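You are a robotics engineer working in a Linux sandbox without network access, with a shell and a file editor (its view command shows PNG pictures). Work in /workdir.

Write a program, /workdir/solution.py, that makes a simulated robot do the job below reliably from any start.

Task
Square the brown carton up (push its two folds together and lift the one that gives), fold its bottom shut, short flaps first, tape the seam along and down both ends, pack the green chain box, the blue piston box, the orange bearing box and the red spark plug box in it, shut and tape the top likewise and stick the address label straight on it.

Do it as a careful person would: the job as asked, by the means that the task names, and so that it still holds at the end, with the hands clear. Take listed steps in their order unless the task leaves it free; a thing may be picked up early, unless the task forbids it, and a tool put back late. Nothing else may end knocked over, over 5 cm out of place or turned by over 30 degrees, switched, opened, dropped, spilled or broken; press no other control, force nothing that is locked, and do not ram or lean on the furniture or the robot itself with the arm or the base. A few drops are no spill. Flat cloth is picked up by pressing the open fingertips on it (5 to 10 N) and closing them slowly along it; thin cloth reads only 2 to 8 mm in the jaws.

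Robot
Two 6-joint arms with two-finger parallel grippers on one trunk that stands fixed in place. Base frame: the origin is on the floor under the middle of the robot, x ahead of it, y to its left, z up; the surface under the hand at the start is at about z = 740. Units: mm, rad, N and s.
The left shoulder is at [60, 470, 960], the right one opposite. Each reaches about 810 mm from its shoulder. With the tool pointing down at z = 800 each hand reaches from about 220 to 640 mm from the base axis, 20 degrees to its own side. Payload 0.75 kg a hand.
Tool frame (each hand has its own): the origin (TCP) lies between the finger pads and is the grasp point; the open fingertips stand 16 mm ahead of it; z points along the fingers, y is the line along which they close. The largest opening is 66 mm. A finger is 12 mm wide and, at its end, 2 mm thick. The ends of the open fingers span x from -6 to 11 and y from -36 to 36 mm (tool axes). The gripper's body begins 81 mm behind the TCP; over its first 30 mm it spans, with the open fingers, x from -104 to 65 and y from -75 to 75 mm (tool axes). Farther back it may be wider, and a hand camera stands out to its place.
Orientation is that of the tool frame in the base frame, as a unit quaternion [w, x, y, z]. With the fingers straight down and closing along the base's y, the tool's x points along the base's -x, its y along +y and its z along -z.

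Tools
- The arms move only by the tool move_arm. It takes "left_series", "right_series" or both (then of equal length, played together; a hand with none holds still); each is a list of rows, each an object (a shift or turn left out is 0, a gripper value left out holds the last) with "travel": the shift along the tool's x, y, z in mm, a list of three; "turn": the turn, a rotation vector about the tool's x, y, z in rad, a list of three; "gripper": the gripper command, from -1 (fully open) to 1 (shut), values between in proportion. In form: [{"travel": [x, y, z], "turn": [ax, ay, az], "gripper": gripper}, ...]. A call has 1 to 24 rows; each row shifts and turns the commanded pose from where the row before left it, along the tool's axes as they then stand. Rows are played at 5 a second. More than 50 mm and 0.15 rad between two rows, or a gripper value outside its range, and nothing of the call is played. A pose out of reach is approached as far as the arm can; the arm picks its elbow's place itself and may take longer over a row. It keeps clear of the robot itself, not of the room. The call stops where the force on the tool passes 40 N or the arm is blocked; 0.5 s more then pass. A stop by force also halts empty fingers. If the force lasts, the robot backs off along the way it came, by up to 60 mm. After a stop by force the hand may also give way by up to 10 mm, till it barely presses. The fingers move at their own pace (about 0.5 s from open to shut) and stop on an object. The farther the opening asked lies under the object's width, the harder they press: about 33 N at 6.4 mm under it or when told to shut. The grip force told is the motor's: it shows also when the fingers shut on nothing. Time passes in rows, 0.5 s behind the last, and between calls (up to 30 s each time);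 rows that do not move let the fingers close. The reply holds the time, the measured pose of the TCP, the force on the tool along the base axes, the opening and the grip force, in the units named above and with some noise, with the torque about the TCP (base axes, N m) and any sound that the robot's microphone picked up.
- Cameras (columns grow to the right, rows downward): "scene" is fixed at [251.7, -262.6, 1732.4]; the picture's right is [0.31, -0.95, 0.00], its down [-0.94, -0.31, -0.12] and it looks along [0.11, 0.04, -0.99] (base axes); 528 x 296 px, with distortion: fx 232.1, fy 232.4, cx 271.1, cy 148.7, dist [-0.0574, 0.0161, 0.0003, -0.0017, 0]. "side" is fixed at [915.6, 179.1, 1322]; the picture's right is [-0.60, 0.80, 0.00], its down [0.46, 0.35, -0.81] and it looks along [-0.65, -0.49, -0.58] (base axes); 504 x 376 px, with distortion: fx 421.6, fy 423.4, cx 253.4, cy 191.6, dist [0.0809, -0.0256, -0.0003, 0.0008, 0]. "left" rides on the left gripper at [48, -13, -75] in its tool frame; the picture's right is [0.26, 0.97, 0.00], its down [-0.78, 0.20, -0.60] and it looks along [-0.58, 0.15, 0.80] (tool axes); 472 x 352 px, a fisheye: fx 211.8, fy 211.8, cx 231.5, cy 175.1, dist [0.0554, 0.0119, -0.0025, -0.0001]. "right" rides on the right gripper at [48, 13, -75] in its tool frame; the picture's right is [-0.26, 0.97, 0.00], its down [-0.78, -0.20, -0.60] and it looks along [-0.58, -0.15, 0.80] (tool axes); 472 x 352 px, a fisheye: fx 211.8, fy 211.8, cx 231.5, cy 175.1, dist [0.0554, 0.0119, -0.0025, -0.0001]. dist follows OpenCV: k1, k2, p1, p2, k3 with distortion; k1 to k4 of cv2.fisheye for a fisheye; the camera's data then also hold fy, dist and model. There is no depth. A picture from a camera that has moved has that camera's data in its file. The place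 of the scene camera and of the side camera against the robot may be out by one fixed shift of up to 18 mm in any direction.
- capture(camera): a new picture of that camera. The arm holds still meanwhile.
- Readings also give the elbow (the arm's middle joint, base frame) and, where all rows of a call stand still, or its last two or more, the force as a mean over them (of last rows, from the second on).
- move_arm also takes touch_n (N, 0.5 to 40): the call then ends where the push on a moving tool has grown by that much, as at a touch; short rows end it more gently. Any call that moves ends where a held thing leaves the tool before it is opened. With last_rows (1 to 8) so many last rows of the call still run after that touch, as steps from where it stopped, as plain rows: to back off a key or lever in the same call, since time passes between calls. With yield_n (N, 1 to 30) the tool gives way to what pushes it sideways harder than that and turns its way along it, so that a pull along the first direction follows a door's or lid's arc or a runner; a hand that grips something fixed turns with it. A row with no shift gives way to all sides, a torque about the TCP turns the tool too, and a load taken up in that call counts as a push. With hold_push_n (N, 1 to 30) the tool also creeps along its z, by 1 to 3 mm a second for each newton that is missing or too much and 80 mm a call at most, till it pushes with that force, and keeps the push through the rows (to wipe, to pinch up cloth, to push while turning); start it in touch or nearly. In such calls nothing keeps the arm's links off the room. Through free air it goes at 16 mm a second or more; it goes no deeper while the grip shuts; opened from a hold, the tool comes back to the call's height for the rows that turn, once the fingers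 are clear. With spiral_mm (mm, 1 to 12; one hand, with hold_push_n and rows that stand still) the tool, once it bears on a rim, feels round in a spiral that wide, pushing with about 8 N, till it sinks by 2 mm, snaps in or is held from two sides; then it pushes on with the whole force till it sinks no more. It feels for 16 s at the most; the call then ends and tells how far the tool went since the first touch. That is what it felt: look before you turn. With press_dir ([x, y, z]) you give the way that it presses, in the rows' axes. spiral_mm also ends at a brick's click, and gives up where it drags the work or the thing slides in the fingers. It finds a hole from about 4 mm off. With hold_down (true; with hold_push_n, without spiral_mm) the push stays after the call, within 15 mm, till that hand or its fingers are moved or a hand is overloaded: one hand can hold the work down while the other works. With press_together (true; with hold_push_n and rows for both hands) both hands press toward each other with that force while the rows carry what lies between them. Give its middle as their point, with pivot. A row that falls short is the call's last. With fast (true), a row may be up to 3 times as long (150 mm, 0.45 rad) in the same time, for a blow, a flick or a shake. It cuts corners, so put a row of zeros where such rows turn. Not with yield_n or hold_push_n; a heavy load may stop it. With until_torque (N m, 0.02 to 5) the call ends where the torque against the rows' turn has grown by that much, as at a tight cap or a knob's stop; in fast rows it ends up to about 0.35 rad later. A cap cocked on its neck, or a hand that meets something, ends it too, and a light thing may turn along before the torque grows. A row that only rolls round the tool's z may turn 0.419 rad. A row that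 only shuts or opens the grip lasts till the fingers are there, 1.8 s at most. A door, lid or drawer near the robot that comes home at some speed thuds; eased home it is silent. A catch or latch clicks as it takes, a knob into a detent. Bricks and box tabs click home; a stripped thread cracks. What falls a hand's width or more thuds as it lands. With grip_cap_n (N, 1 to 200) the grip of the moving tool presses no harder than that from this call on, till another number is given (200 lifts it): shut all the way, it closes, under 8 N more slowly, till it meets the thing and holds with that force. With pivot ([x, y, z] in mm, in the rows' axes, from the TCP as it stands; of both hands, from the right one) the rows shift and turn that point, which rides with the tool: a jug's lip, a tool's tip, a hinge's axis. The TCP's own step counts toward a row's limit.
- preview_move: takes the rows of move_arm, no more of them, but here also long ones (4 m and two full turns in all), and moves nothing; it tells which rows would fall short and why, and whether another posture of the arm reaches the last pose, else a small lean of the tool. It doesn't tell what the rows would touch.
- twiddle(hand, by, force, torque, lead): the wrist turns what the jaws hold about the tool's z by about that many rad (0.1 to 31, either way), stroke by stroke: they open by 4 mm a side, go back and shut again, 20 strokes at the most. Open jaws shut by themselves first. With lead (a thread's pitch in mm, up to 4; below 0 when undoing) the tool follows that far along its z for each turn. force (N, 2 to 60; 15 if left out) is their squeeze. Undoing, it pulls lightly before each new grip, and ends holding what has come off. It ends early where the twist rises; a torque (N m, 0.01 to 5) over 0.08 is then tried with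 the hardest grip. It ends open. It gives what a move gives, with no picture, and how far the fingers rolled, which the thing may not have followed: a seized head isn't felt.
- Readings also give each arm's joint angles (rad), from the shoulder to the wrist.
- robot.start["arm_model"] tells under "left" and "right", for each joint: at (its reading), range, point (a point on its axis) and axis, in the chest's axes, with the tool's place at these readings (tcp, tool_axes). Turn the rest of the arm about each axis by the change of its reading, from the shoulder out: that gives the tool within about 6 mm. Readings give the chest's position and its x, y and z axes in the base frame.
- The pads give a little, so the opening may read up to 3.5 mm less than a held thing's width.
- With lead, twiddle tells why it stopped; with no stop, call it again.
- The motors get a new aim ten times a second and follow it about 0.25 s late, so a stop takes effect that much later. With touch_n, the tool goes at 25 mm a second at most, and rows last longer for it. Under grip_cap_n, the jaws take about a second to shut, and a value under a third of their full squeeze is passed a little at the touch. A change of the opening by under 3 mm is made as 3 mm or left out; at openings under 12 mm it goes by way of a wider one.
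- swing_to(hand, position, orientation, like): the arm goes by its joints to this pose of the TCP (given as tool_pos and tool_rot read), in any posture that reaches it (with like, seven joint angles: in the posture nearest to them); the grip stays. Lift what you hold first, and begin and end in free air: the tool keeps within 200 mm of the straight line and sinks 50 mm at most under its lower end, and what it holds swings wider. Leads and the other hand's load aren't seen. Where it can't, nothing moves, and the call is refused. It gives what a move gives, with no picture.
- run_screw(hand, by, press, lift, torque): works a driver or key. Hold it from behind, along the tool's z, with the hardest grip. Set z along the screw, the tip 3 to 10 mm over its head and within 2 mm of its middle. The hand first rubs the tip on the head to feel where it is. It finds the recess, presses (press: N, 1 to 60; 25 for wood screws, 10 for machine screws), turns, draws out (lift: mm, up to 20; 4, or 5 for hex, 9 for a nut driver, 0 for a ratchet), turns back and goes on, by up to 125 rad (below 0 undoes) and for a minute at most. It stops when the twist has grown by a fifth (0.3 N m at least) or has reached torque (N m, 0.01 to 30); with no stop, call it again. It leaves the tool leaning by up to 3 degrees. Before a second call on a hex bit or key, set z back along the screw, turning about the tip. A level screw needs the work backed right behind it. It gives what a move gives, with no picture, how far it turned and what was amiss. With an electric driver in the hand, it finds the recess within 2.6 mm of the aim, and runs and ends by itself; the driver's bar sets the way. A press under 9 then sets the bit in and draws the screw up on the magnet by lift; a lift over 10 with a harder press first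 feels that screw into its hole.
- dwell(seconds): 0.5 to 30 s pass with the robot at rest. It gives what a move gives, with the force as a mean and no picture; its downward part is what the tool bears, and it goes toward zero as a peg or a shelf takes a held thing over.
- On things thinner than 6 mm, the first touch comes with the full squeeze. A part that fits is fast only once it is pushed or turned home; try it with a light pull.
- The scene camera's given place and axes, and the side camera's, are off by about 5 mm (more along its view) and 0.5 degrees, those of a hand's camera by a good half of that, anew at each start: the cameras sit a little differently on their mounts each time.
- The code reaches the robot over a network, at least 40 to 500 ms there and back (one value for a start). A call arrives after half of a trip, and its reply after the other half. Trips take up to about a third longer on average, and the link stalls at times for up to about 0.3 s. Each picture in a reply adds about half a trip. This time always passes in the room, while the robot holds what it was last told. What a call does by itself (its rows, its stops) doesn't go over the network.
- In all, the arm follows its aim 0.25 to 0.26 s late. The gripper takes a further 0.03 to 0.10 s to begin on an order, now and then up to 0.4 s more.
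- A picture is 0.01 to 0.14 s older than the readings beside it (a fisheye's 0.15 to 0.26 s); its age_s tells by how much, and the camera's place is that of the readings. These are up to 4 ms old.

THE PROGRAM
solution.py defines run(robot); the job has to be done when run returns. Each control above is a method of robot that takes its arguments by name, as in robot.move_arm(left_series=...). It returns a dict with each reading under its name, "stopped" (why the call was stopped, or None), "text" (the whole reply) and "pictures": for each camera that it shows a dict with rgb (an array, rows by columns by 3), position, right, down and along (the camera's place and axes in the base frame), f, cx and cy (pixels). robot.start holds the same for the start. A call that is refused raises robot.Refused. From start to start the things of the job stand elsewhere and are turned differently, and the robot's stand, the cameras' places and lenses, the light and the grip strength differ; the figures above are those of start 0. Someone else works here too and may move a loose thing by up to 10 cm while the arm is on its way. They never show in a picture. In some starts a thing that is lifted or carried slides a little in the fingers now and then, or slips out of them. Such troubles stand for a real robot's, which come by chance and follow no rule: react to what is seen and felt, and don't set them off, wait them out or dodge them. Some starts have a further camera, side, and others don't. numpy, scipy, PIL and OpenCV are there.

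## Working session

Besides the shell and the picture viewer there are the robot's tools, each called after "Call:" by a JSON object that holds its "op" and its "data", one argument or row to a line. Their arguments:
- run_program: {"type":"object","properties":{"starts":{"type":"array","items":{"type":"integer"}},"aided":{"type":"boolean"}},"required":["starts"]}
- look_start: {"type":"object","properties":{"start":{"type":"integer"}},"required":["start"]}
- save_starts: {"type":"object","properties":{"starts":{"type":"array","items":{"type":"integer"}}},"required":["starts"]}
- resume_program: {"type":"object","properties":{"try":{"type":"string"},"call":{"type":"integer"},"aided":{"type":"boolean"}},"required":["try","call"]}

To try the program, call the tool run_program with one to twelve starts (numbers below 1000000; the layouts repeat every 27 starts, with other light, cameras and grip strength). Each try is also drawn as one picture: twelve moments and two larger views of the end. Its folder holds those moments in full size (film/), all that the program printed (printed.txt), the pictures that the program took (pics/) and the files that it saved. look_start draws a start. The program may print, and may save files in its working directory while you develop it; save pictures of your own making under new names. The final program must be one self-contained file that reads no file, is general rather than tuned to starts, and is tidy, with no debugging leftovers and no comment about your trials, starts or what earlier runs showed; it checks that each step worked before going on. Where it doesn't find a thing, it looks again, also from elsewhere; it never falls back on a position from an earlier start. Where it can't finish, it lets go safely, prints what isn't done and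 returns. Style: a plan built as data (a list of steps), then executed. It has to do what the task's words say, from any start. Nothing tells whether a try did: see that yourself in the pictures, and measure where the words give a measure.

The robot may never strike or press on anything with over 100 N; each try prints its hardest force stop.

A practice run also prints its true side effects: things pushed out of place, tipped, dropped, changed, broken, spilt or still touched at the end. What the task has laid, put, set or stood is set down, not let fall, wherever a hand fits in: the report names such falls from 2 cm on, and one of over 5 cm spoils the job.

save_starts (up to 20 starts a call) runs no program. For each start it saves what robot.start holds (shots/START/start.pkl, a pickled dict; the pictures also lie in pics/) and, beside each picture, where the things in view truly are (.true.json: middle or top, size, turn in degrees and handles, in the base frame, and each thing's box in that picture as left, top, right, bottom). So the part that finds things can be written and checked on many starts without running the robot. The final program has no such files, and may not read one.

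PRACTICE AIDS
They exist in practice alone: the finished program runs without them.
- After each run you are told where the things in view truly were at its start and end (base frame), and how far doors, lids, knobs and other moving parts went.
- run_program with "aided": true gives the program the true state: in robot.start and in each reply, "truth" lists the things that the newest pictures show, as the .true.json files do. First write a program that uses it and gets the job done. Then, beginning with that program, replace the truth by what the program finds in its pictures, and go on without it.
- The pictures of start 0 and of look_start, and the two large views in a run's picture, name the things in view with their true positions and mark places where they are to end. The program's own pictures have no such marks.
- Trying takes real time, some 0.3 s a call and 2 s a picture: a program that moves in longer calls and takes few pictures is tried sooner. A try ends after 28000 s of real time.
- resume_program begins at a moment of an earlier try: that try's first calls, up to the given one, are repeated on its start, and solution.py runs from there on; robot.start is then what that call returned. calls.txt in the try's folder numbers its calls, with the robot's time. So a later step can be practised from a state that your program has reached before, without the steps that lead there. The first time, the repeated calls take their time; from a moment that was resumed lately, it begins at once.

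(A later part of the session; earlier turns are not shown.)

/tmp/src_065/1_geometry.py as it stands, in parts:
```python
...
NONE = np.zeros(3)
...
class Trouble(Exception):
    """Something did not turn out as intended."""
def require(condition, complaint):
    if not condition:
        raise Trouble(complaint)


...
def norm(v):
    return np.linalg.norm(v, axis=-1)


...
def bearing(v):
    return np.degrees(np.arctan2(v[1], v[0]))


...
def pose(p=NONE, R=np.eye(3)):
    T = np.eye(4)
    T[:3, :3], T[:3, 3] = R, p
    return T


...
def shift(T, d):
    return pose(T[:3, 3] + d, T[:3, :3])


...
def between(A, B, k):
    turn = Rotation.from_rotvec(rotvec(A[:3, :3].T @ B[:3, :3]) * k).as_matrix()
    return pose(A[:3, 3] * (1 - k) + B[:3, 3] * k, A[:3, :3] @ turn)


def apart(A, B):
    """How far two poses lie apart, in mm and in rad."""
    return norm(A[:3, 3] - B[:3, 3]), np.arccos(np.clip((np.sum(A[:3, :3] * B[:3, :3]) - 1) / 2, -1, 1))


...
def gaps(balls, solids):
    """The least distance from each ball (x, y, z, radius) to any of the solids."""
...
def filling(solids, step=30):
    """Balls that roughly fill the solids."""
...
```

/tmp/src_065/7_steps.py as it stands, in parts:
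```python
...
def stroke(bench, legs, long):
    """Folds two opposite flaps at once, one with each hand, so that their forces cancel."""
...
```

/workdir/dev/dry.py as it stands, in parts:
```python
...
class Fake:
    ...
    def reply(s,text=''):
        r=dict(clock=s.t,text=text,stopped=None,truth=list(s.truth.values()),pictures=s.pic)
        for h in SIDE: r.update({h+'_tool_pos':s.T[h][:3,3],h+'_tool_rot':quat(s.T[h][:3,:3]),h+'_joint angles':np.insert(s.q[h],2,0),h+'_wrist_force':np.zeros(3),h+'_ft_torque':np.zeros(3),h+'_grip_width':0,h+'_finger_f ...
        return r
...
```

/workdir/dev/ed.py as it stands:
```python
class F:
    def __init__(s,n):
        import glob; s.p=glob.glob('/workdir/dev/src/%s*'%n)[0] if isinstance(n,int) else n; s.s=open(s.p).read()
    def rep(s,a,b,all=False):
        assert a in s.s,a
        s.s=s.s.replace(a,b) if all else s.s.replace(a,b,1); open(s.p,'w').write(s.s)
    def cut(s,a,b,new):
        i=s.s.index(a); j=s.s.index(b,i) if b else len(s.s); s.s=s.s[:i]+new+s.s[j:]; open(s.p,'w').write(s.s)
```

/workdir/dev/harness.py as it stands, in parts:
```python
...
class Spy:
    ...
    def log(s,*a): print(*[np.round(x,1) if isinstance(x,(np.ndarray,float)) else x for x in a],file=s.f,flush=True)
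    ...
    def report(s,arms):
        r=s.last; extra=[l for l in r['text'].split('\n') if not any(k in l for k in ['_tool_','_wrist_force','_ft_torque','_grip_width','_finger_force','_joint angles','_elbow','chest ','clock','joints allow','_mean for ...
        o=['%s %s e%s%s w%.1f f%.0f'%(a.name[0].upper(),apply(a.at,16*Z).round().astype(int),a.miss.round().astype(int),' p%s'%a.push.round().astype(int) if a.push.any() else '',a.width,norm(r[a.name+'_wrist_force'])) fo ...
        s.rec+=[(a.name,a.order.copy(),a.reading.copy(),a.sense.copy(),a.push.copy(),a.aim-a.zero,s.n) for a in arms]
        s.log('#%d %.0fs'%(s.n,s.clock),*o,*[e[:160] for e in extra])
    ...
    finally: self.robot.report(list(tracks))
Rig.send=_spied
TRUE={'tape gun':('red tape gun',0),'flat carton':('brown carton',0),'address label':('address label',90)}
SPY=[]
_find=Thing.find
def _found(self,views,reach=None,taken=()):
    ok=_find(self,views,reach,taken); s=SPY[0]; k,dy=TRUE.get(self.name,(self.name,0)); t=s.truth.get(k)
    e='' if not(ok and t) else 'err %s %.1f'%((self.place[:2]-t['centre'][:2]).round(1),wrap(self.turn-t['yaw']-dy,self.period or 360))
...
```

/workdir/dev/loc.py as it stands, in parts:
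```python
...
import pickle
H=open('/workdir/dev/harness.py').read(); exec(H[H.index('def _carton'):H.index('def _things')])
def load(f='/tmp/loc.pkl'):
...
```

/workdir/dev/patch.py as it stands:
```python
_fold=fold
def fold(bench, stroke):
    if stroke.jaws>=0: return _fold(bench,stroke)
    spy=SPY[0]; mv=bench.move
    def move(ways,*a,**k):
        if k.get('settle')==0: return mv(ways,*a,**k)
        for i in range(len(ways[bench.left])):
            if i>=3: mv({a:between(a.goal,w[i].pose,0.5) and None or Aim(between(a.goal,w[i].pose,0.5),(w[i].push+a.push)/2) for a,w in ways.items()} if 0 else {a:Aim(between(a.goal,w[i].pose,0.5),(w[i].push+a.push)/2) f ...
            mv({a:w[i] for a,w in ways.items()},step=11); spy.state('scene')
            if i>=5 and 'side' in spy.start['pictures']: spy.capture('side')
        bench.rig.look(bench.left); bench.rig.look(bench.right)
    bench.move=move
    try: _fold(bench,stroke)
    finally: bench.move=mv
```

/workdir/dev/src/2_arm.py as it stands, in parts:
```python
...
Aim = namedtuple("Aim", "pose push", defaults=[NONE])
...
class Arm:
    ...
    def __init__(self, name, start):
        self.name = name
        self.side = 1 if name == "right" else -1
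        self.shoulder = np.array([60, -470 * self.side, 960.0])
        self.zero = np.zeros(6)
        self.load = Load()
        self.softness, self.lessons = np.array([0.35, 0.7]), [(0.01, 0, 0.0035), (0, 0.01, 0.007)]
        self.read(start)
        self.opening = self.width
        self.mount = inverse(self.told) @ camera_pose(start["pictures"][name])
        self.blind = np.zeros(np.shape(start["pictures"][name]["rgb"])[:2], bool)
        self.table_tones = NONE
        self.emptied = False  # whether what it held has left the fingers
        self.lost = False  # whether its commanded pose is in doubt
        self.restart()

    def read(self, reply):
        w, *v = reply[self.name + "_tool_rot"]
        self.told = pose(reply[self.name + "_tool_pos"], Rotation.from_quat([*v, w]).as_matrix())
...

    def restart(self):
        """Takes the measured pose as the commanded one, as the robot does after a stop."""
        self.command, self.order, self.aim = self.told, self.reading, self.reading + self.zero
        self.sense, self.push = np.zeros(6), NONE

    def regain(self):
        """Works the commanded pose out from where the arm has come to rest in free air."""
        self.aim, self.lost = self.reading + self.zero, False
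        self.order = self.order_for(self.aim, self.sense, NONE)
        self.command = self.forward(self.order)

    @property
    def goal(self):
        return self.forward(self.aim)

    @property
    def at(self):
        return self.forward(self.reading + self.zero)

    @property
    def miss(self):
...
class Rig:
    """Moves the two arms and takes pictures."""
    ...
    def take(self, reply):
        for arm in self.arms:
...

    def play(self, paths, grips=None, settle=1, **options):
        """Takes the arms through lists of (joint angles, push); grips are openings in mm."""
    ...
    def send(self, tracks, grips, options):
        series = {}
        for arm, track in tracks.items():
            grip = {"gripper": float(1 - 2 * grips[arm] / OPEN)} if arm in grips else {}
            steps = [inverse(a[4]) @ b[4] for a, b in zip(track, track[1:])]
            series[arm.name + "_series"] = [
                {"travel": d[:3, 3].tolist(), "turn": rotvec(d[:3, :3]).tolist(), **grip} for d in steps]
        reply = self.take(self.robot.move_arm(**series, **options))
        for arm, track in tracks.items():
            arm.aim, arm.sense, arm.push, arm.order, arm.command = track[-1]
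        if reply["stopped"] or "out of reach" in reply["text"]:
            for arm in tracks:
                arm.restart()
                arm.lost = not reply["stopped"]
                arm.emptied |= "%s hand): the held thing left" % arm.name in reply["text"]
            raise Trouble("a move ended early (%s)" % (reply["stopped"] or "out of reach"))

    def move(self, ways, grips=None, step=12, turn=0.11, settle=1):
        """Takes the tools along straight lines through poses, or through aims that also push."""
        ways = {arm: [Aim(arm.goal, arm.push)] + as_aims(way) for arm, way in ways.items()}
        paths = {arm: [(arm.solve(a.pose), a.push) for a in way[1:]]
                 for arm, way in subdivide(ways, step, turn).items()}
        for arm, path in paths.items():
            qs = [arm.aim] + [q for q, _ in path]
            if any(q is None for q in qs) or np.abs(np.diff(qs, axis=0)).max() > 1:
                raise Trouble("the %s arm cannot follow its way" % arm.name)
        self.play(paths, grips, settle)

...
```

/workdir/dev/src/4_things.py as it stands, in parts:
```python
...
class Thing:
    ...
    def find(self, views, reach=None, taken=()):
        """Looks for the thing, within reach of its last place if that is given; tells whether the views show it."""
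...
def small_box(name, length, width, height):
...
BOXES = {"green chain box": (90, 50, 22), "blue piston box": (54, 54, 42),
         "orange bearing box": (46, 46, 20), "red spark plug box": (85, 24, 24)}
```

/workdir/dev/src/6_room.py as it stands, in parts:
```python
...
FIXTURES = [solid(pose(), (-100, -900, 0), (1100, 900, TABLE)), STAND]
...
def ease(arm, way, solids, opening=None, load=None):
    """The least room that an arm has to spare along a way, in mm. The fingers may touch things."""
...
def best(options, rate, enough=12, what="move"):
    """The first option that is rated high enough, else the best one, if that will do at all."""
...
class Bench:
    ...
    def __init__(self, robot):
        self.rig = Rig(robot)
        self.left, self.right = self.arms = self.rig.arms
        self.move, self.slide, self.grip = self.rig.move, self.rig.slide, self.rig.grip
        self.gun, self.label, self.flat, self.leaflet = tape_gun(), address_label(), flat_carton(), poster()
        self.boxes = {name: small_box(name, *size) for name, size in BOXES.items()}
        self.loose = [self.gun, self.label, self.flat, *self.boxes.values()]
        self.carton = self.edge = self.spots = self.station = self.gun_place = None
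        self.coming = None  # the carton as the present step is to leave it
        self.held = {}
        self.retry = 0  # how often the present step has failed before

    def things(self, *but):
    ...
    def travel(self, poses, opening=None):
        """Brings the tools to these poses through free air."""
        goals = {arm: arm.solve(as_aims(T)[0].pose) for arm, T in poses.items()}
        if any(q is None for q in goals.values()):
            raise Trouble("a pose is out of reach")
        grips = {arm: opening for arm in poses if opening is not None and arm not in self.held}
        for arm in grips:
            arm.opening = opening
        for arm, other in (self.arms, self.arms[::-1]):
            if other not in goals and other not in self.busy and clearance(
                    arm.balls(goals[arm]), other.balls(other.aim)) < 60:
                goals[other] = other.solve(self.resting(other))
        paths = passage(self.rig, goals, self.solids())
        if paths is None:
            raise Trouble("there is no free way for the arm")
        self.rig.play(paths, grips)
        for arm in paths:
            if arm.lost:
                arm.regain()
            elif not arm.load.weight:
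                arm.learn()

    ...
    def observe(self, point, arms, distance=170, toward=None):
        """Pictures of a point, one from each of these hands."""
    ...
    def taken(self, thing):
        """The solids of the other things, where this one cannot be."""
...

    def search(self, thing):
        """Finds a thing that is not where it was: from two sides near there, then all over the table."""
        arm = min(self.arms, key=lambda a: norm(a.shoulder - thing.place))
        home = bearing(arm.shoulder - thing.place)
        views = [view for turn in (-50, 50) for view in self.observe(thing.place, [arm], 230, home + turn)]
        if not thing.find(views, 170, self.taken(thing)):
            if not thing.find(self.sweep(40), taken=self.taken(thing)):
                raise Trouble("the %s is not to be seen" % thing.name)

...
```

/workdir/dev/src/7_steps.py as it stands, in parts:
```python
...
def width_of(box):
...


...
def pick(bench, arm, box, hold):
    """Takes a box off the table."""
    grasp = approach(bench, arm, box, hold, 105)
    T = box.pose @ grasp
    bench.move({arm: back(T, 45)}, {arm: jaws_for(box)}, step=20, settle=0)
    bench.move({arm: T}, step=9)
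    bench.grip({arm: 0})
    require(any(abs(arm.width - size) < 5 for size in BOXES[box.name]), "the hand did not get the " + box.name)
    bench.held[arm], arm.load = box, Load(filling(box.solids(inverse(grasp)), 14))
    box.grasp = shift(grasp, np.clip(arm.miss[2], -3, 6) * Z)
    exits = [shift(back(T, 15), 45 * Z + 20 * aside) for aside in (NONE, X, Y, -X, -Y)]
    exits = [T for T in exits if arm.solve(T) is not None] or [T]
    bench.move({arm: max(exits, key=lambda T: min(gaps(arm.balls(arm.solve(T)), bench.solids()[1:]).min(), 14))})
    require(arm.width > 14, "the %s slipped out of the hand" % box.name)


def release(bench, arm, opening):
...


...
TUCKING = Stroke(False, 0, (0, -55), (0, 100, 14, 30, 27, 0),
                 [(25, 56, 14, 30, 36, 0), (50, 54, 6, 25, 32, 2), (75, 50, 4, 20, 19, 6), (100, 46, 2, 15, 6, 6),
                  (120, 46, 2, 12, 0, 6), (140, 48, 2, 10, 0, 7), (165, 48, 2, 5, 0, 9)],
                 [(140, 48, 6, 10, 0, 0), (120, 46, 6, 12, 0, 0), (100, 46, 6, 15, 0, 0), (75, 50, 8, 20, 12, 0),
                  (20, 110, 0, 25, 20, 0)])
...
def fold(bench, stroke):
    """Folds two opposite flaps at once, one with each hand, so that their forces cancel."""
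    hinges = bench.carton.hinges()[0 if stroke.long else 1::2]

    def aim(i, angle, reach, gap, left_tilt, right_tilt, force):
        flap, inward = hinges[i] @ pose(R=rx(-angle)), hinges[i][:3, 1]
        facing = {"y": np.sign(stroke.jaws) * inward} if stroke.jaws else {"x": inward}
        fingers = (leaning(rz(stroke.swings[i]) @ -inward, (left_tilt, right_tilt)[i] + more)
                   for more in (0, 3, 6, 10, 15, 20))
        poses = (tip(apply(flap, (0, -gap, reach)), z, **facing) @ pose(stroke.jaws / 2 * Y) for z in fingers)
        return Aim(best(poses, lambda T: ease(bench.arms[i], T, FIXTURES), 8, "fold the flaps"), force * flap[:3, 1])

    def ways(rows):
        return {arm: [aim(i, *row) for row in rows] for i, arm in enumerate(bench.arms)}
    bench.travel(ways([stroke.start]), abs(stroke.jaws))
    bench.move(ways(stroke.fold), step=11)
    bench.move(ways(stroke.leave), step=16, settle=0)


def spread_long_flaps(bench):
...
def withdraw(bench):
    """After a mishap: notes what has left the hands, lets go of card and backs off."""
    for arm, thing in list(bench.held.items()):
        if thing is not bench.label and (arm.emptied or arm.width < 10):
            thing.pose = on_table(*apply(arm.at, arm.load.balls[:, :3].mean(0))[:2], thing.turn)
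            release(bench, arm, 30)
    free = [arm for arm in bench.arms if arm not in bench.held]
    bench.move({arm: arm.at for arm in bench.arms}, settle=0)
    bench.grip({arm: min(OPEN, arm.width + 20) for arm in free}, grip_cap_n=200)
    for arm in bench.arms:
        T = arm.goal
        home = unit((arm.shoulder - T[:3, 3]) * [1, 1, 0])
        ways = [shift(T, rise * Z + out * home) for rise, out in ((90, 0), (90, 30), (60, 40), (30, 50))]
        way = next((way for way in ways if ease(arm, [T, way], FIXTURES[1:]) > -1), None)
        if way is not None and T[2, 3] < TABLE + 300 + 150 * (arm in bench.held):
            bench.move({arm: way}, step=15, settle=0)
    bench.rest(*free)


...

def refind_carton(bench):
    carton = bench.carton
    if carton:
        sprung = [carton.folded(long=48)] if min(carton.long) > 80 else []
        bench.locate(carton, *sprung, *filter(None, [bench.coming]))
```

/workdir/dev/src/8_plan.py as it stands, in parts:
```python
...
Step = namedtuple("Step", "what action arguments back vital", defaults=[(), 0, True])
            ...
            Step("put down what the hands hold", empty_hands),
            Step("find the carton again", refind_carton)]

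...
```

```bash
cd /workdir; rm -f dev/patch.py; cat > /tmp/e.py <<'E'
import sys; sys.path.insert(0,'/workdir/dev')
from ed import F
f=F(2)
f.cut('    def regain(self):','    @property\n    def goal','')
f.rep('''        self.lost = False  # whether its commanded pose is in doubt
        self.restart()
''','''        self.restart()
''')
f.rep('''        """Takes the measured pose as the commanded one, as the robot does after a stop."""
''','''        """Takes the measured pose for the commanded one, which is in doubt at the start and after a stop."""
''')
f.rep('''        self.sense, self.push = np.zeros(6), NONE
''','''        self.sense, self.push, self.lost = np.zeros(6), NONE, True
''')
f.rep('''                arm.lost = not reply["stopped"]
''','')
f.rep('''    def move(self, ways, grips=None''','''    def anchor(self, arm):
        """Tells the robot the commanded pose outright; all other moves are only steps from it."""
        *v, w = Rotation.from_matrix(arm.command[:3, :3]).as_quat().tolist()
        self.take(self.robot.swing_to(hand=arm.name, position=arm.command[:3, 3].tolist(), orientation=[w, *v],
                                      like=np.insert(arm.order, 2, 0).tolist()))
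        arm.lost = False

    def move(self, ways, grips=None''')
f=F(6)
f.rep('''            if arm.lost:
                arm.regain()
''','''            far, turn = apart(arm.at, arm.goal)
            if arm.lost or far > 15 or turn > 0.035:
                self.rig.anchor(arm)
''')
f.rep('''    def search(self, thing):
        """Finds a thing that is not where it was: from two sides near there, then all over the table."""
        arm = min(self.arms, key=lambda a: norm(a.shoulder - thing.place))
        home = bearing(arm.shoulder - thing.place)
        views = [view for turn in (-50, 50) for view in self.observe(thing.place, [arm], 230, home + turn)]
        if not thing.find(views, 170, self.taken(thing)):
''','''    def look_round(self, point):
        """Pictures of a point from two sides."""
        arm = min(self.arms, key=lambda a: norm(a.shoulder - point))
        home = bearing(arm.shoulder - point)
        return [view for turn in (-50, 50) for view in self.observe(point, [arm], 230, home + turn)]

    def search(self, thing):
        """Finds a thing that is not where it was: near there, else all over the table."""
        if not thing.find(self.look_round(thing.place), 170, self.taken(thing)):
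''')
f.rep('''        self.held = {}
''','''        self.held = {}
        self.fallen = None  # a box that may have come to stand on its edge
''')
f=F(7)
f.rep('''    require(any(abs(arm.width - size) < 5 for size in BOXES[box.name]), "the hand did not get the " + box.name)
''','''    if not any(abs(arm.width - size) < 5 for size in BOXES[box.name] if size > width_of(box) - 20):
        bench.fallen = box
        raise Trouble("the hand did not get the %s by its sides" % box.name)
''')
f.rep('''    bench.move(ways(stroke.fold), step=11)
''','''    bench.move(ways(stroke.fold), step=11)
    if stroke is TUCKING:  # the soft arms fall short of the last row by unequal amounts
        bench.move({arm: Aim(shift(arm.goal, -0.7 * arm.miss * [1, 1, 0]), arm.push) for arm in bench.arms})
''')
f.rep('''            release(bench, arm, 30)
    free = [arm for arm in bench.arms if arm not in bench.held]
    bench.move({arm: arm.at for arm in bench.arms}, settle=0)
''','''            bench.fallen = thing if thing.name in BOXES else None
            release(bench, arm, 30)
    free = [arm for arm in bench.arms if arm not in bench.held]
    bench.rig.play({arm: [(arm.reading + arm.zero, NONE)] for arm in bench.arms}, settle=0)
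''')
f.rep('''        way = next((way for way in ways if ease(arm, [T, way], FIXTURES[1:]) > -1), None)
''','''        way = next((way for way in ways if ease(arm, [between(T, way, 0.1), way], FIXTURES[1:]) > 2), None)
''')
f.rep('''def refind_carton(bench):''','''def lay_flat(bench):
    """Brushes over a thin box that has fallen, so that it tips onto its face if it has landed on its edge."""
    box, bench.fallen = bench.fallen, None
    if box is None or BOXES[box.name][2] > width_of(box) / 2:
        return
    length, width, height = BOXES[box.name]
    edgewise, solids = replace(small_box(box.name, length, height, width), pose=box.pose), bench.solids(box)
    if not edgewise.find(bench.look_round(box.place), 170, bench.taken(box)):
        return

    def brushing(hold, toward):
        return [shift(edgewise.pose @ hold, far * toward + rise * Z)
                for far, rise in ((-32, 70), (-32, 17), (22, 17), (22, 70))]

    def room(arm, hold, toward):
        landing = filling(box.solids(shift(edgewise.pose, 34 * toward)), 14)
        return min(ease(arm, brushing(hold, toward), solids, 0), gaps(landing, solids[1:]).min() + 8)
    options = [(arm, hold, sense * edgewise.pose[:3, 1]) for tilt in (0, 20, 32, 42) for arm in bench.arms
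               for hold in holds(edgewise, tilt) for sense in (1, -1)]
    arm, hold, toward = best(options, lambda option: room(*option), what="tip the %s over" % box.name)
    bench.travel({arm: brushing(hold, toward)[0]}, 0)
    bench.move({arm: brushing(hold, toward)[1:]}, step=14, settle=0)
    bench.search(box)


def refind_carton(bench):''')
f=F(8)
f.rep('''            Step("find the carton again", refind_carton)]''','''            Step("find the carton again", refind_carton),
            Step("lay a fallen box flat", lay_flat)]''')
E
dev/py /tmp/e.py; cat dev/ed.py; python3 - <<'E'
p='/workdir/dev/harness.py'; s=open(p).read()
s=s.replace("Rig.send=_spied\n","""Rig.send=_spied
_anchor=Rig.anchor
def _anchored(self,arm):
    was=np.round(apart(arm.at,arm.goal),3).tolist(); _anchor(self,arm); self.robot.report([arm]); self.robot.log('   anchor',arm.name,str(was),'->',str(np.round(apart(arm.at,arm.goal),3).tolist()))
Rig.anchor=_anchored
""")
open(p,'w').write(s)
E
grep -n "resume at" runs/076_start81/log.txt | head -4; grep -n -B1 -A3 "== pack the orange" runs/076_start82/log.txt | head -3 | cut -c1-100; dev/build "STOP='fold the top long'" AGAIN=True
```

```text
class F:
    def __init__(s,n):
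        import glob; s.p=glob.glob('/workdir/dev/src/%s*'%n)[0] if isinstance(n,int) else n; s.s=open(s.p).read()
    def rep(s,a,b,all=False):
        assert a in s.s,a
        s.s=s.s.replace(a,b) if all else s.s.replace(a,b,1); open(s.p,'w').write(s.s)
    def cut(s,a,b,new):
        i=s.s.index(a); j=s.s.index(b,i) if b else len(s.s); s.s=s.s[:i]+new+s.s[j:]; open(s.p,'w').write(s.s)
16:   -> resume at 20
52:   -> resume at 53
65:   -> resume at 67
79:   -> resume at 81
234-   -> resume at 233
235:== pack the orange bearing box (21 min)
236-#234 550s R [518 -59 847] e[ 1 -5  1] w65.5 f16
2444 solution.py
```

Call:
{"op": "resume_program", "data": {
  "try": "076_start94",
  "call": 341,
  "aided": true
}}

```text
start 94: the program ran to its end; ended at 746 s after 22 calls; force stops 0; side effects: none; picture: runs/078_start94/film.png
truly, at the start (base frame, mm): brown carton middle [347.0, -207.0, 742.0], turned -85.0 degrees; green chain box middle [271.0, 79.0, 751.0], turned -117.0 degrees; brown carton inside top [303.0, -210.0, 813.0], turned -85.0 degrees; blue piston box middle [479.0, -33.0, 761.0], turned -19.0 degrees; orange bearing box middle [372.0, 72.0, 750.0], turned 60.0 degrees; red spark plug box middle [246.0, -31.0, 752.0], turned -23.0 degrees; address label middle [551.0, 91.0, 815.0], turned -65.0 degrees; brown carton back top flap middle [445.0, -339.0, 751.0], turned to 0.0 degrees (shut 90.0, open 0.0); brown carton back wall middle [359.0, -346.0, 751.0], turned to 178.0 degrees (shut 90.0, open 0.0); brown carton front top flap middle [433.0, -199.0, 742.0], turned to 0.0 degrees (shut 90.0, open 0.0); brown carton left top flap middle [427.0, -170.0, 748.0], turned to 0.0 degrees (shut 90.0, open 0.0); brown carton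 left wall middle [344.0, -177.0, 748.0], turned to 2.0 degrees (shut 90.0, open 0.0); brown carton back bottom flap middle [273.0, -353.0, 751.0], turned to 0.0 degrees (shut 90.0, open 0.0); brown carton front bottom flap middle [261.0, -214.0, 742.0], turned to 0.0 degrees (shut 90.0, open 0.0); brown carton left bottom flap middle [262.0, -183.0, 748.0], turned to 0.0 degrees (shut 90.0, open 0.0); leaflet middle [702.0, -264.0, 873.0], turned -89.0 degrees
truly, at the end (base frame, mm): brown carton middle [355.0, -168.0, 792.0], turned 151.0 degrees; green chain box middle [394.0, -105.0, 798.0], turned -119.0 degrees; brown carton inside top [390.0, -106.0, 748.0], turned 151.0 degrees; blue piston box middle [404.0, -112.0, 767.0], turned 151.0 degrees; orange bearing box middle [355.0, -84.0, 757.0], turned -30.0 degrees; red spark plug box middle [393.0, -105.0, 821.0], turned 61.0 degrees; address label middle [551.0, 91.0, 815.0], turned -65.0 degrees; brown carton front top flap middle [367.0, -146.0, 868.0], turned to 46.1 degrees (shut 90.0, open 0.0); brown carton back top flap middle [408.0, -63.0, 868.0], turned to 46.1 degrees (shut 90.0, open 0.0); brown carton right top flap middle [330.0, -71.0, 840.0], turned to 88.1 degrees (shut 90.0, open 0.0); brown carton left top flap middle [445.0, -138.0, 839.0], turned to 90.4 degrees (shut 90.0, open 0.0); brown carton right wall middle [299.0, -55.0, 792.0], turned to 88.1 degrees (shut 90.0, open 0.0); brown carton back wall middle [421.0, -41.0, 792.0], turned to 91.9 degrees (shut 90.0, open 0.0); brown carton left wall middle [477.0, -154.0, 792.0], turned to 88.1 degrees (shut 90.0, open 0.0); brown carton right bottom flap middle [330.0, -71.0, 745.0], turned to 89.7 degrees (shut 90.0, open 0.0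); brown carton back bottom flap middle [403.0, -72.0, 742.0], turned to 90.0 degrees (shut 90.0, open 0.0)
truly, parts that move: brown carton back top flap turns from 90 (shut) to 0 (open) degrees: 0 at the start, -82.7 to 90.4 on the way, 46.1 at the end; brown carton back wall turns from 90 (shut) to 0 (open) degrees: 178 at the start, 45 to 178 on the way, 91.9 at the end; brown carton front top flap turns from 90 (shut) to 0 (open) degrees: 0 at the start, -78.7 to 90.4 on the way, 46.1 at the end; brown carton left top flap turns from 90 (shut) to 0 (open) degrees: 0 at the start, -1.4 to 160.7 on the way, 90.4 at the end; brown carton left wall turns from 90 (shut) to 0 (open) degrees: 2 at the start, 2 to 135 on the way, 88.1 at the end; brown carton back bottom flap turns from 90 (shut) to 0 (open) degrees: 0 at the start, -87.4 to 90.4 on the way, 90 at the end; brown carton front bottom flap turns from 90 (shut) to 0 (open) degrees: 0 at the start, -77.4 to 90.3 on the way, 90 at the end; brown carton left bottom flap turns from 90 (shut) to 0 (open) degrees: 0 at the start, -1.5 to 153.7 on the way, 89.7 at the end
```

```bash
cd /workdir; cat runs/078_start94/log.txt | cut -c1-200; dev/build "STOP='stand it on'" AGAIN=True
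```

```text
resumed /workdir/runs/076_start94/keys.pkl spread the top long flaps 0.0000
== fold the top short flaps (0 min)
#342 698s L [299 -53 949] e[4 3 1] w31.9 f15 R [ 476 -165  950] e[-1 -1  1] w31.9 f15
#343 700s L [298 -54 949] e[3 3 1] w31.9 f15 R [ 482 -168  946] e[ 0 -1  1] w31.9 f16
#344 703s L [359 -89 859] e[-1  2 -3] p[ 1  0 -4] w31.9 f20 R [ 421 -136  858] e[ 4 -4 -1] p[-1  0 -4] w32.3 f7
#345 706s L [304 -59 943] e[ 3  1 -5] w31.9 f18 R [ 474 -163  945] e[-2  0  0] w31.9 f15
#346 710s L [292 -53 937] e[ 2  1 -3] w0.0 f6 R [ 489 -168  935] e[-1  0 -5] w0.0 f11
#347 714s L [324 -69 797] e[ 9 -2  3] p[-8  4 -2] w0.0 f9 R [ 460 -148  800] e[-5  7  6] p[ 8 -4 -2] w0.0 f24
#348 715s L [324 -68 798] e[15 -2  4] p[-8  4 -2] w0.0 f34 R [ 459 -147  800] e[-9 13  6] p[ 8 -4 -2] w0.0 f22
#349 719s L [339 -77 941] e[ 4  1 -3] w0.0 f17 R [ 443 -145  937] e[-1 -1 -6] w0.0 f6
#350 721s L [ 364  -37 1023] e[ 0  0 -4] w66.1 f19 R [ 310 -176 1013] e[-1 -1 -2] w66.1 f10
   locate [ 389. -105.] y151 shear 92 flaps [-40  86 -38  94] k0.241 1.5s err [ 1. -1.] -0.4 sh-1 fl[0 0 0 3]
   T#353 pic2 BT:-40 BW:92 FB:90 FT:-38 LT:90 LW:87 RB:89 RT:86 RW:87 | carton [356, -168, 792] y151.0 t90 | inside [391, -106, 748] y151.0 tNone
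   -> resume at 354
== fold the top long flaps (1 min)
#355 730s L [444   9 926] e[-1 -2 -2] w44.1 f12 R [ 322 -219  979] e[-2 -1 -1] w44.1 f4
#356 732s L [443   9 926] e[-1 -2 -2] w44.1 f12 R [ 337 -221  928] e[2 1 0] w44.1 f5
#357 737s L [387 -97 864] e[ 3 -2  9] p[ 0  0 -9] w42.9 f13 R [ 397 -115  860] e[2 0 5] p[ 0  0 -9] w42.6 f17
#358 740s L [405 -58 949] e[ 0 -1 -4] w44.1 f6 R [ 372 -154  951] e[-2 -1 -3] w44.1 f6
#359 743s L [ 339  -10 1007] e[ 3  2 -4] w66.1 f6 R [ 349 -174 1026] e[ 0 -2 -2] w66.1 f12
   locate [ 388. -106.] y150 shear 92 flaps [47 86 47 94] k0.179 1.2s err [ 1. -2.] -0.5 sh1 fl[ 1 -2  1  3]
   T#362 pic5 BB:90 BT:46 BW:91 FT:46 LT:90 LW:88 RB:89 RT:88 RW:88 | carton [355, -168, 792] y151.0 t90 | inside [390, -106, 748] y151.0 tNone
   -> resume at 363
2444 solution.py
```

Call:
{"op": "resume_program", "data": {
  "try": "076_start81",
  "call": 67,
  "aided": true
}}

```text
start 81: the program ran to its end; ended at 249 s after 30 calls; force stops 0; side effects: none; picture: runs/079_start81/film.png
truly, at the start (base frame, mm): brown carton middle [280.0, -274.0, 742.0], turned -72.0 degrees; green chain box middle [245.0, -29.0, 751.0], turned -61.0 degrees; brown carton inside top [237.0, -288.0, 813.0], turned -72.0 degrees; blue piston box middle [466.0, -80.0, 761.0], turned 96.0 degrees; orange bearing box middle [401.0, -2.0, 750.0], turned -92.0 degrees; red spark plug box middle [345.0, 84.0, 752.0], turned 143.0 degrees; address label middle [507.0, 70.0, 815.0], turned -85.0 degrees; brown carton back wall middle [323.0, -407.0, 751.0], turned to 178.0 degrees (shut 90.0, open 0.0); brown carton back top flap middle [405.0, -381.0, 751.0], turned to 0.0 degrees (shut 90.0, open 0.0); brown carton back bottom flap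 middle [240.0, -434.0, 751.0], turned to 0.0 degrees (shut 90.0, open 0.0); white linen tray middle [335.0, 360.0, 760.0], turned -90.0 degrees; brown carton front top flap middle [362.0, -248.0, 742.0], turned to 0.0 degrees (shut 90.0, open 0.0); brown carton left wall middle [270.0, -246.0, 748.0], turned to 2.0 degrees (shut 90.0, open 0.0); brown carton left top flap middle [349.0, -220.0, 748.0], turned to 0.0 degrees (shut 90.0, open 0.0); orange sock tray middle [590.0, 410.0, 760.0], turned -90.0 degrees; red tape gun middle [434.0, -552.0, 769.0], turned 16.0 degrees
truly, at the end (base frame, mm): brown carton middle [323.0, -157.0, 861.0], turned -90.0 degrees; green chain box middle [245.0, -29.0, 751.0], turned -61.0 degrees; brown carton inside top [394.0, -157.0, 906.0], turned -90.0 degrees; blue piston box middle [574.0, -42.0, 761.0], turned 130.0 degrees; orange bearing box middle [408.0, 67.0, 750.0], turned -108.0 degrees; red spark plug box middle [312.0, 145.0, 752.0], turned 126.0 degrees; address label middle [507.0, 70.0, 815.0], turned -85.0 degrees; brown carton front bottom flap middle [323.0, -157.0, 948.0], turned to 0.3 degrees (shut 90.0, open 0.0); brown carton left bottom flap middle [376.0, -106.0, 944.0], turned to 0.0 degrees (shut 90.0, open 0.0); brown carton right bottom flap middle [371.0, -309.0, 944.0], turned to -1.2 degrees (shut 90.0, open 0.0); brown carton back bottom flap middle [424.0, -257.0, 948.0], turned to 0.6 degrees (shut 90.0, open 0.0); brown carton left wall middle [376.0, -106.0, 861.0], turned to 44.9 degrees (shut 90.0, open 0.0); brown carton right wall middle [371.0, -308.0, 861.0], turned to 44.9 degrees (shut 90.0, open 0.0); brown carton back wall middle [424.0, -257.0, 861.0], turned to 135.1 degrees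 (shut 90.0, open 0.0); brown carton left top flap middle [376.0, -105.0, 779.0], turned to -1.4 degrees (shut 90.0, open 0.0); brown carton front top flap middle [324.0, -157.0, 775.0], turned to 1.5 degrees (shut 90.0, open 0.0)
truly, parts that move: brown carton back wall turns from 90 (shut) to 0 (open) degrees: 178 at the start, 84.8 to 178 on the way, 135.1 at the end; brown carton back top flap turns from 90 (shut) to 0 (open) degrees: 0 at the start, 0 to 3.4 on the way, 1.4 at the end; brown carton back bottom flap turns from 90 (shut) to 0 (open) degrees: 0 at the start, -13.4 to 4.9 on the way, 0.6 at the end; brown carton front top flap turns from 90 (shut) to 0 (open) degrees: 0 at the start, 0 to 1.5 on the way, 1.5 at the end; brown carton left wall turns from 90 (shut) to 0 (open) degrees: 2 at the start, 2 to 95.2 on the way, 44.9 at the end; brown carton left top flap turns from 90 (shut) to 0 (open) degrees: 0 at the start, -1.4 to 0 on the way, -1.4 at the end; brown carton front bottom flap turns from 90 (shut) to 0 (open) degrees: 0 at the start, 0 to 0.3 on the way, 0.3 at the end; brown carton left bottom flap turns from 90 (shut) to 0 (open) degrees: 0 at the start, 0 to 0 on the way, 0 at the end
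```

```bash
cd /workdir; cat runs/079_start81/log.txt | cut -c1-200
```

```text
resumed /workdir/runs/076_start81/keys.pkl bring the flat carton within reach 0.0000
== square the carton up (0 min)
#68 188s L [380 -26 771] e[ 3  4 -7] w66.1 f17 R [ 497 -379  779] e[1 4 1] w66.1 f11
#69 190s L [381 -26 746] e[4 5 7] p[ 0  0 -4] w66.1 f26 R [ 496 -381  743] e[0 1 4] p[ 0  0 -4] w65.0 f17
#70 192s L [387 -36 746] e[6 5 1] w66.1 f18 R [ 492 -368  743] e[ 0  3 -3] w66.1 f12
#71 193s L [388 -38 747] e[6 4 2] w66.1 f10 R [ 493 -368  746] e[ 1  3 -3] w66.1 f13
#72 195s L [386 -38 745] e[5 4 1] p[  6 -18  -2] w65.8 f21 R [ 492 -367  747] e[ 0  4 -2] p[-6 18  0] w66.1 f21
#73 200s L [386 -38 746] e[5 3 1] p[  4 -11  -2] w65.8 f11 R [ 484 -338  830] e[3 2 3] p[-4 11  0] w66.1 f12
#74 204s L [388 -39 751] e[7 3 5] p[ 2 -5 -1] w66.1 f4 R [ 446 -229  884] e[-1  9  6] p[-2  5  0] w66.1 f5
#75 207s L [387 -39 750] e[6 3 5] w66.1 f1 R [ 477 -324  877] e[1 0 1] w66.1 f11
#76 208s L [375  -6 807] e[ 6 -2  1] w66.1 f13 R [ 485 -352  921] e[ 0  1 -5] w66.1 f5
#77 212s L [358 -98 949] e[ 7 -8  6] w66.1 f4 R [ 329 -280  967] e[1 1 1] w66.1 f8
#78 213s L [350 -94 942] e[-1 -3 -2] w66.1 f16
   anchor left [12.121, 0.046] -> [4.306, 0.004]
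   locate [ 549. -152.] y-71 shear 43 flaps [0 0 0 0] k0.158 2.3s err [-1.  1.] -0.1 sh3 fl[0 0 0 0]
   T#81 pic2 BB:0 BT:0 BW:140 FB:0 LB:0 LT:0 LW:39 RB:0 RW:39 | carton [418, -140, 742] y-71.0 t0 | inside [376, -154, 813] y-71.0 tNone
   -> resume at 82
== stand it on its top flaps (1 min)
#83 224s L [ 320  330 1024] e[0 0 0] w66.1 f9 R [ 346 -280  890] e[3 0 0] w66.1 f4
#84 225s L [ 320  330 1024] e[0 0 0] w66.1 f9 R [ 346 -280  890] e[3 0 0] w66.1 f4
#85 228s R [ 411 -256  896] e[ 0  1 -2] w66.1 f6
#86 230s R [ 414 -258  900] e[3 0 3] w6.1 f3
#87 232s R [ 434 -249  985] e[ 0  0 -5] w2.3 f9
#88 236s R [ 426 -255  968] e[3 1 7] w2.3 f14
#89 237s R [ 434 -255  967] e[10  0 25] w2.3 f30
#90 239s R [ 424 -257  968] e[ 1 -1  5] w2.3 f12
#91 240s R [ 425 -256  968] e[1 0 5] w40.3 f6
#92 242s R [ 422 -256 1029] e[-1 -1 -4] w40.3 f6
#93 245s L [ 305  -88 1058] e[ 1 -1 -1] w66.1 f15 R [ 307 -276 1083] e[-1  0  1] w66.1 f8
   locate [ 373. -207.] y-91 shear 46 flaps [ 2 -2 -2 -3] k0.217 1.1s err [-1.  1.] -1.0 sh1 fl[ 1 -1 -2 -3]
   T#96 pic5 BB:0 BW:135 FB:0 FT:1 LB:0 LT:-1 LW:44 RB:-1 RW:44 | carton [323, -157, 861] y-90.0 t90 | inside [394, -157, 906] y-90.0 tNone
   -> resume at 97
```

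```bash
cd /workdir; dev/tapes 076 | cut -c1-250; for s in 87 94; do awk '/== tape the top/{p++} /== put the tape gun back after the top/{if(p)exit} p' runs/076_start$s/log.txt | cut -c1-200; done
```

```text
start82 bot 146 z13 | -3/-1 -0/-3R 7/6R -4/-7 -4/-6 3/-5R 4/-5RR 3/-5R | -4/-3RRR -2/-4 4/-8R -2/-1 0/-7R -2/-3R 1/-5 3/0S |
        2799999999999999 39999999999999999999999999999 9999999999999920
start83 bot 144 z16 | -1/-3 -3/-5R 3/-3R -5/-9 -6/-12 -4/-5 3/-4R 3/-4RR 4/-3R | -3/-2RR -1/-3R 4/-7R -0/0 7/-7R 4/1R 2/-3 2/1S |
        0000015999999998 49999999999999999999999999999 9999999999999981
start83 top 149 z17 | -1/-5 0/-9R 1/-8R -3/-11 -2/-12R -3/-5 3/-3RR 3/-1R 3/-1R | -3/-1RR -2/-3R 2/-6R -1/-1 7/-6R -3/1R 0/-4 2/-7S |
        9999999999999995 19999999999999999999999999999 9999999997100139
start84 bot 148 z19 | -2/0 -2/-7R 0/-1R -4/-9 -3/-2R 2/0R 1/0RR 3/1R | -5/0RR -3/-5 3/-13R -1/-8 4/-13R 3/-2R 2/-8S 3/-2 |
        1599999999999999 59999999999999999999999999999 9999999999999930
start84 top 147 z20 | -4/-7 -4/-7R -3/-9R -5/-10 -6/0R -3/1RR -1/2R -2/3R | -6/1RR -6/-6 -7/-6R -5/-7 7/-12R 6/-2R -1/-9RSS -1/-11 |
        9999999999999999 89999999999999999999999999999 9999999999999999
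start87 bot 146 z16 | -4/-5 -3/-3R -2/-1R -4/-6R -7/-4 2/-2R 3/-2RR 3/-2R | -1/-3RRR -3/-7 3/-11R -3/-6 4/-14R 3/-4R 1/-6S 3/-4 |
        3699999999999999 48999999999999999999999999999 9999999999999950
start87 top 147 z15 | -2/-5 -4/-1R 23/1R -3/-3 -2/-7 6/-14 5/-4RS 4/-3R 5/-3R | -1/-3RRR -4/-5RR -0/-9R -2/-3 -19/-1R -21/12R -10/33RR 4/-8RS |
        9999999999999997 39960001999999999999999999999 9999600001999999
start87 top 148 z15 | -2/-3 -5/-1R 1/7R -0/-4 -1/-4 6/-3RR 6/-4R 4/-3R | -1/-4RRR -3/-5 -0/-11 -1/-5 6/-7R 4/-1R 1/-3RS 5/-7 |
        9999999999999999 48999999999999999999999999999 9999999999999999
start90 bot 147 z17 | -4/-1 -1/-4R 1/-2R -5/-7R -4/-3 2/-1R 2/-1RR 1/-1R | -2/0RRR -2/-5 3/-7R -2/-1 2/-8R -1/2R 3/-4 2/0S |
        2799999999999999 03999999999999999999999999999 9999999999999910
start90 top 149 z16 | -2/-4 -0/-7R 1/-9R -3/-11 -3/-8R -4/-4 2/-2R 1/-2RR 1/-2R | -6/-2RRR -5/-6 -6/-6R -4/-5 5/-8R 2/-2RRS -1/-7 1/-10S |
        9999999999999999 17999999999999999999999999999 9999999999999999
start94 bot 147 z11 | -1/0 4/-5R 6/0R -2/-7 -2/-6 4/-6R 6/-6RR 6/-7R | -0/-7RRR -3/-10 2/-12R -1/-9 1/-14R -3/-7R 4/-11 5/-6S |
        0379999999999999 99999999999999999999999999997 9999999999999100
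start94 top 151 z13 | 1/0 4/-5R 14/-3R -0/-8 1/-16 -3/-6 2/-5R 4/-5RR 4/-5R | -1/-6RRRR -4/-8R -1/-11R -5/-7 7/-8R -9/-3 -4/-10 -9/-11 -10/-4 -2/-8 -13/-12 -12/-4 -0/-7S 5/-12 |
        9999999999999999 69999999999999999999999999999 9999200004999999
start94 top 151 z15 | -1/-1 0/-5R 2/-3R -1/-7 -0/-7 4/-7RR 4/-8R 4/-3 3/-3R | -4/-3RRR -6/-8R 0/-12R -4/-6 2/-12R -1/-2R 2/-8RS 3/-14S |
        9999999999999999 99999999999999999999999999999 9999999999999999
start97 bot 148 z15 | -1/0 1/-6R 2/-2R -3/-7 -3/-6R 4/-4RR 4/-4R 5/-3R | -3/-4RR -3/-8 4/-13R -0/-6 -1/-10R -1/-3R 2/-6 4/-4S |
        2799999999999999 19999999999999999999999999999 9999999999999940
start97 top 148 z14 | 0/-1 -0/-4R 5/-6R -2/-7R -0/-7 6/-6RR 6/-5R 6/-5R | -0/-3RRR -1/-3 3/-7 0/1 -4/-6R -7/3 -0/-2 -8/-6 -7/5 -0/1 -8/-7R -9/4 3/-3 5/-7S |
        9999999999999999 07899999999999999999999999999 9999999998999999
== tape the top seam (34 min)
#415 956s L [343 -69 934] e[ 2 -1  4] w65.9 f5
#416 959s L [341 -70 862] e[ 0 -1 -2] p[  0   0 -10] w65.7 f11
#417 960s L [341 -69 850] e[ 1 -1  2] p[  0   0 -18] w48.7 f21
#418 966s R [ 511 -446 1040] e[-1  0  3] w21.6 f16
#419 971s R [ 574 -203 1054] e[1 0 2] w21.6 f21
      steer x-129 z30 model 4 seen -17 k0.45 seam [ 399.5 -106.5] 147.9
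#421 973s R [ 566 -217 1047] e[ 3  1 -5] w21.6 f22
      steer x-128 z24 model 23 seen 3 k0.46 seam [ 399.5 -106.5] 148.4
#423 978s R [ 543 -199  994] e[ 5  0 -1] p[-5  3  1] w22.5 f21 heard: rip
#424 980s R [ 525 -175 1033] e[-12  23   1] p[-5  3  2] w21.8 f9 heard: rip
#425 982s R [ 536 -194 1063] e[ 4  1 -3] w21.8 f19
      steer x-97 z37 model 20 seen 2 k0.76 seam [ 399.5 -106.5] 148.4
#427 984s R [ 535 -195 1038] e[ 2 -1 -7] p[ 0  0 -7] w21.8 f3
      steer x-98 z13 model 23 seen 5 k0.76 seam [ 399.5 -106.5] 148.4
#429 988s R [ 477 -155 1036] e[ -3   7 -14] p[-2  1 -7] w21.6 f17
#430 989s R [ 480 -154 1036] e[-1  8 -4] p[-2  1 -7] w21.6 f12 heard: snap, rip
      steer x-51 z15 model 16 seen 3 k0.79 seam [ 399.5 -106.5] 148.4
#432 992s R [ 440 -126 1039] e[-1  6 -3] p[-2  1 -7] w21.6 f11 heard: rip
      steer x-12 z15 model 13 seen 1 k0.78 seam [ 399.5 -106.5] 148.4
#434 994s R [ 404 -101 1038] e[-2  6 -3] p[-2  1 -7] w21.6 f12 heard: rip
      steer x29 z15 model 12 seen 0 k0.78 seam [ 399.5 -106.5] 148.4
#436 997s L [331 -61 873] e[ 3 -1 -2] w49.8 f14
#437 998s L [379  48 873] e[ 2 -3 -2] w0.0 f13
#438 1004s L [469 -55 905] e[1 0 1] w0.0 f19
#439 1006s L [470 -57 892] e[ 2 -1  2] w0.0 f21
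#440 1009s L [453 -83 844] e[ 1 -2 -2] p[  0   0 -18] w0.0 f21
#441 1014s R [ 291  -29 1035] e[ 2  2 -3] p[ 0  0 -7] w21.6 f10 heard: rip, rip, rip
#442 1019s R [203  42 937] e[ 5  1 -5] p[ 0  0 -8] w21.6 f14 heard: rip, rip
#443 1021s R [178  58 927] e[ 1  1 -9] p[ 0  0 -7] w21.6 f15 heard: rip
#444 1023s R [166  73 918] e[ 4  3 -3] w21.6 f7
#445 1024s R [201  56 924] e[23  0 -1] p[ 4 -3  0] w21.6 f16 heard: rip
#446 1026s R [205  53 905] e[24 -1 12] p[ 5 -4  0] w22.9 f9 heard: rip
#447 1030s R [ 270    0 1022] e[14  3 33] w24.1 f14 heard: rip, rip
#448 1034s R [ 223   25 1085] e[-1  5 -8] w21.6 f10 heard: rip, snap
#449 1036s L [468 -57 880] e[  0  -1 -10] w0.0 f9
#450 1040s L [ 321  328 1023] e[ 1 -1 -1] w65.9 f10
   T#451 pic121 BT:90 BW:91 FB:90 FT:90 LT:90 LW:88 RT:90 RW:88 | carton [368, -169, 792] y147.0 t90 | inside [407, -109, 748] y147.0 tNone | gun [247, -5, 1054] y-30.0 t93
   -> resume at 452
== tape the top seam (31 min)
#420 874s L [316 -87 929] e[ 2  1 -1] w66.1 f4
#421 876s L [316 -89 862] e[ 3  0 -3] p[  0   0 -10] w65.4 f12
#422 877s L [315 -89 854] e[ 2 -1  6] p[  0   0 -18] w50.2 f25
#423 883s R [ 520 -454 1031] e[-3 -3 -3] w22.0 f15
#424 888s R [ 557 -243 1048] e[-1 -2  0] w22.0 f17
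#425 890s R [ 555 -208 1053] e[ 0 -2  1] w22.0 f17
      steer x-130 z28 model 3 seen 19 k0.46 seam [ 375.  -121.1] 151.2
#427 892s R [ 561 -192 1053] e[-2 -2  0] w22.0 f21
      steer x-128 z28 model -14 seen 1 k0.41 seam [ 375.  -121.1] 151.2
#429 895s R [ 532 -172  990] e[-2  4 -5] p[-5  3  1] w23.2 f20 heard: rip
#430 897s R [ 525 -163 1029] e[-9 13 -3] p[-5  3  2] w23.2 f8 heard: rip
#431 900s R [ 529 -174 1058] e[ 0 -1 -8] w22.0 f19
      steer x-97 z32 model -14 seen 1 k0.80 seam [ 374.5 -122. ] 150.7
#433 902s R [ 526 -177 1030] e[ -2  -2 -16] p[ 0  0 -7] w22.0 f13
#434 903s R [ 530 -177 1027] e[ 2 -2 -6] p[ 0  0 -7] w22.0 f16
      steer x-99 z13 model -12 seen 10 k0.76 seam [ 374.5 -122. ] 151.2
#436 905s R [ 477 -137 1033] e[-2  1 -5] p[-2  1 -7] w22.0 f15 heard: rip
      steer x-55 z13 model -21 seen -1 k0.76 seam [ 374.5 -122. ] 151.2
#438 908s R [ 432 -113 1035] e[-3  3 -5] p[-2  1 -7] w22.0 f13 heard: rip, rip
      steer x-14 z13 model -19 seen 1 k0.74 seam [ 374.5 -122. ] 151.2
#440 910s R [ 395  -93 1035] e[-3  2 -5] p[-2  1 -7] w22.0 f11 heard: rip
      steer x28 z13 model -19 seen 1 k0.70 seam [ 374.5 -122. ] 151.2
#442 912s L [304 -79 870] e[ 4  2 -5] w50.2 f16
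#443 913s L [343  33 874] e[ 2 -1 -1] w0.0 f13
#444 919s L [440 -66 896] e[1 0 2] w0.0 f18
#445 920s L [441 -66 893] e[1 1 3] w0.0 f15
#446 923s L [428 -94 851] e[ 3 -1  5] p[  0   0 -18] w0.0 f22
#447 928s R [ 272  -33 1031] e[-1 -4 -6] p[ 0  0 -7] w22.0 f10 heard: rip, rip, rip, rip
#448 932s R [172  19 935] e[ 2 -5 -8] p[ 0  0 -8] w22.0 f10 heard: rip
#449 934s R [144  32 927] e[ -1  -3 -11] p[ 0  0 -7] w22.0 f11 heard: rip
#450 936s R [131  41 915] e[ 4 -3 -7] w22.0 f13
#451 937s R [140  36 918] e[-7  1 -8] p[ 4 -2  0] w22.0 f19 heard: rip
#452 939s R [159  30 891] e[ 9 -3 -3] p[ 5 -3  0] w23.6 f6
#453 941s R [126  33 913] e[  4  -2 -10] w23.6 f8
#454 943s R [151  22 914] e[  9  -3 -11] p[ 4 -2  0] w23.6 f12
#455 945s R [156  21 890] e[10 -2 -4] p[ 5 -3  0] w23.6 f8
#456 947s R [133  51 915] e[ 1 -2 -8] w23.6 f13
#457 949s R [162  37 914] e[ 11  -6 -12] p[ 4 -2  0] w23.6 f20
#458 951s R [166  37 890] e[12 -4 -4] p[ 5 -3  0] w23.6 f4
#459 954s R [237  -2 980] e[-1 -2 -7] w22.8 f15 heard: snap
#460 957s R [ 198   18 1080] e[ -5   1 -12] w22.8 f11
#461 959s L [439 -68 883] e[ 0 -2 -7] w0.0 f16
#462 963s L [ 321  329 1024] e[ 1 -1  0] w66.1 f11
   T#463 pic124 BT:90 BW:91 FB:90 FT:90 LT:90 LW:88 RT:90 RW:88 | carton [339, -185, 792] y151.0 t90 | inside [374, -123, 748] y151.0 tNone | gun [212, -18, 1053] y-39.0 t86
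   -> resume at 464
```

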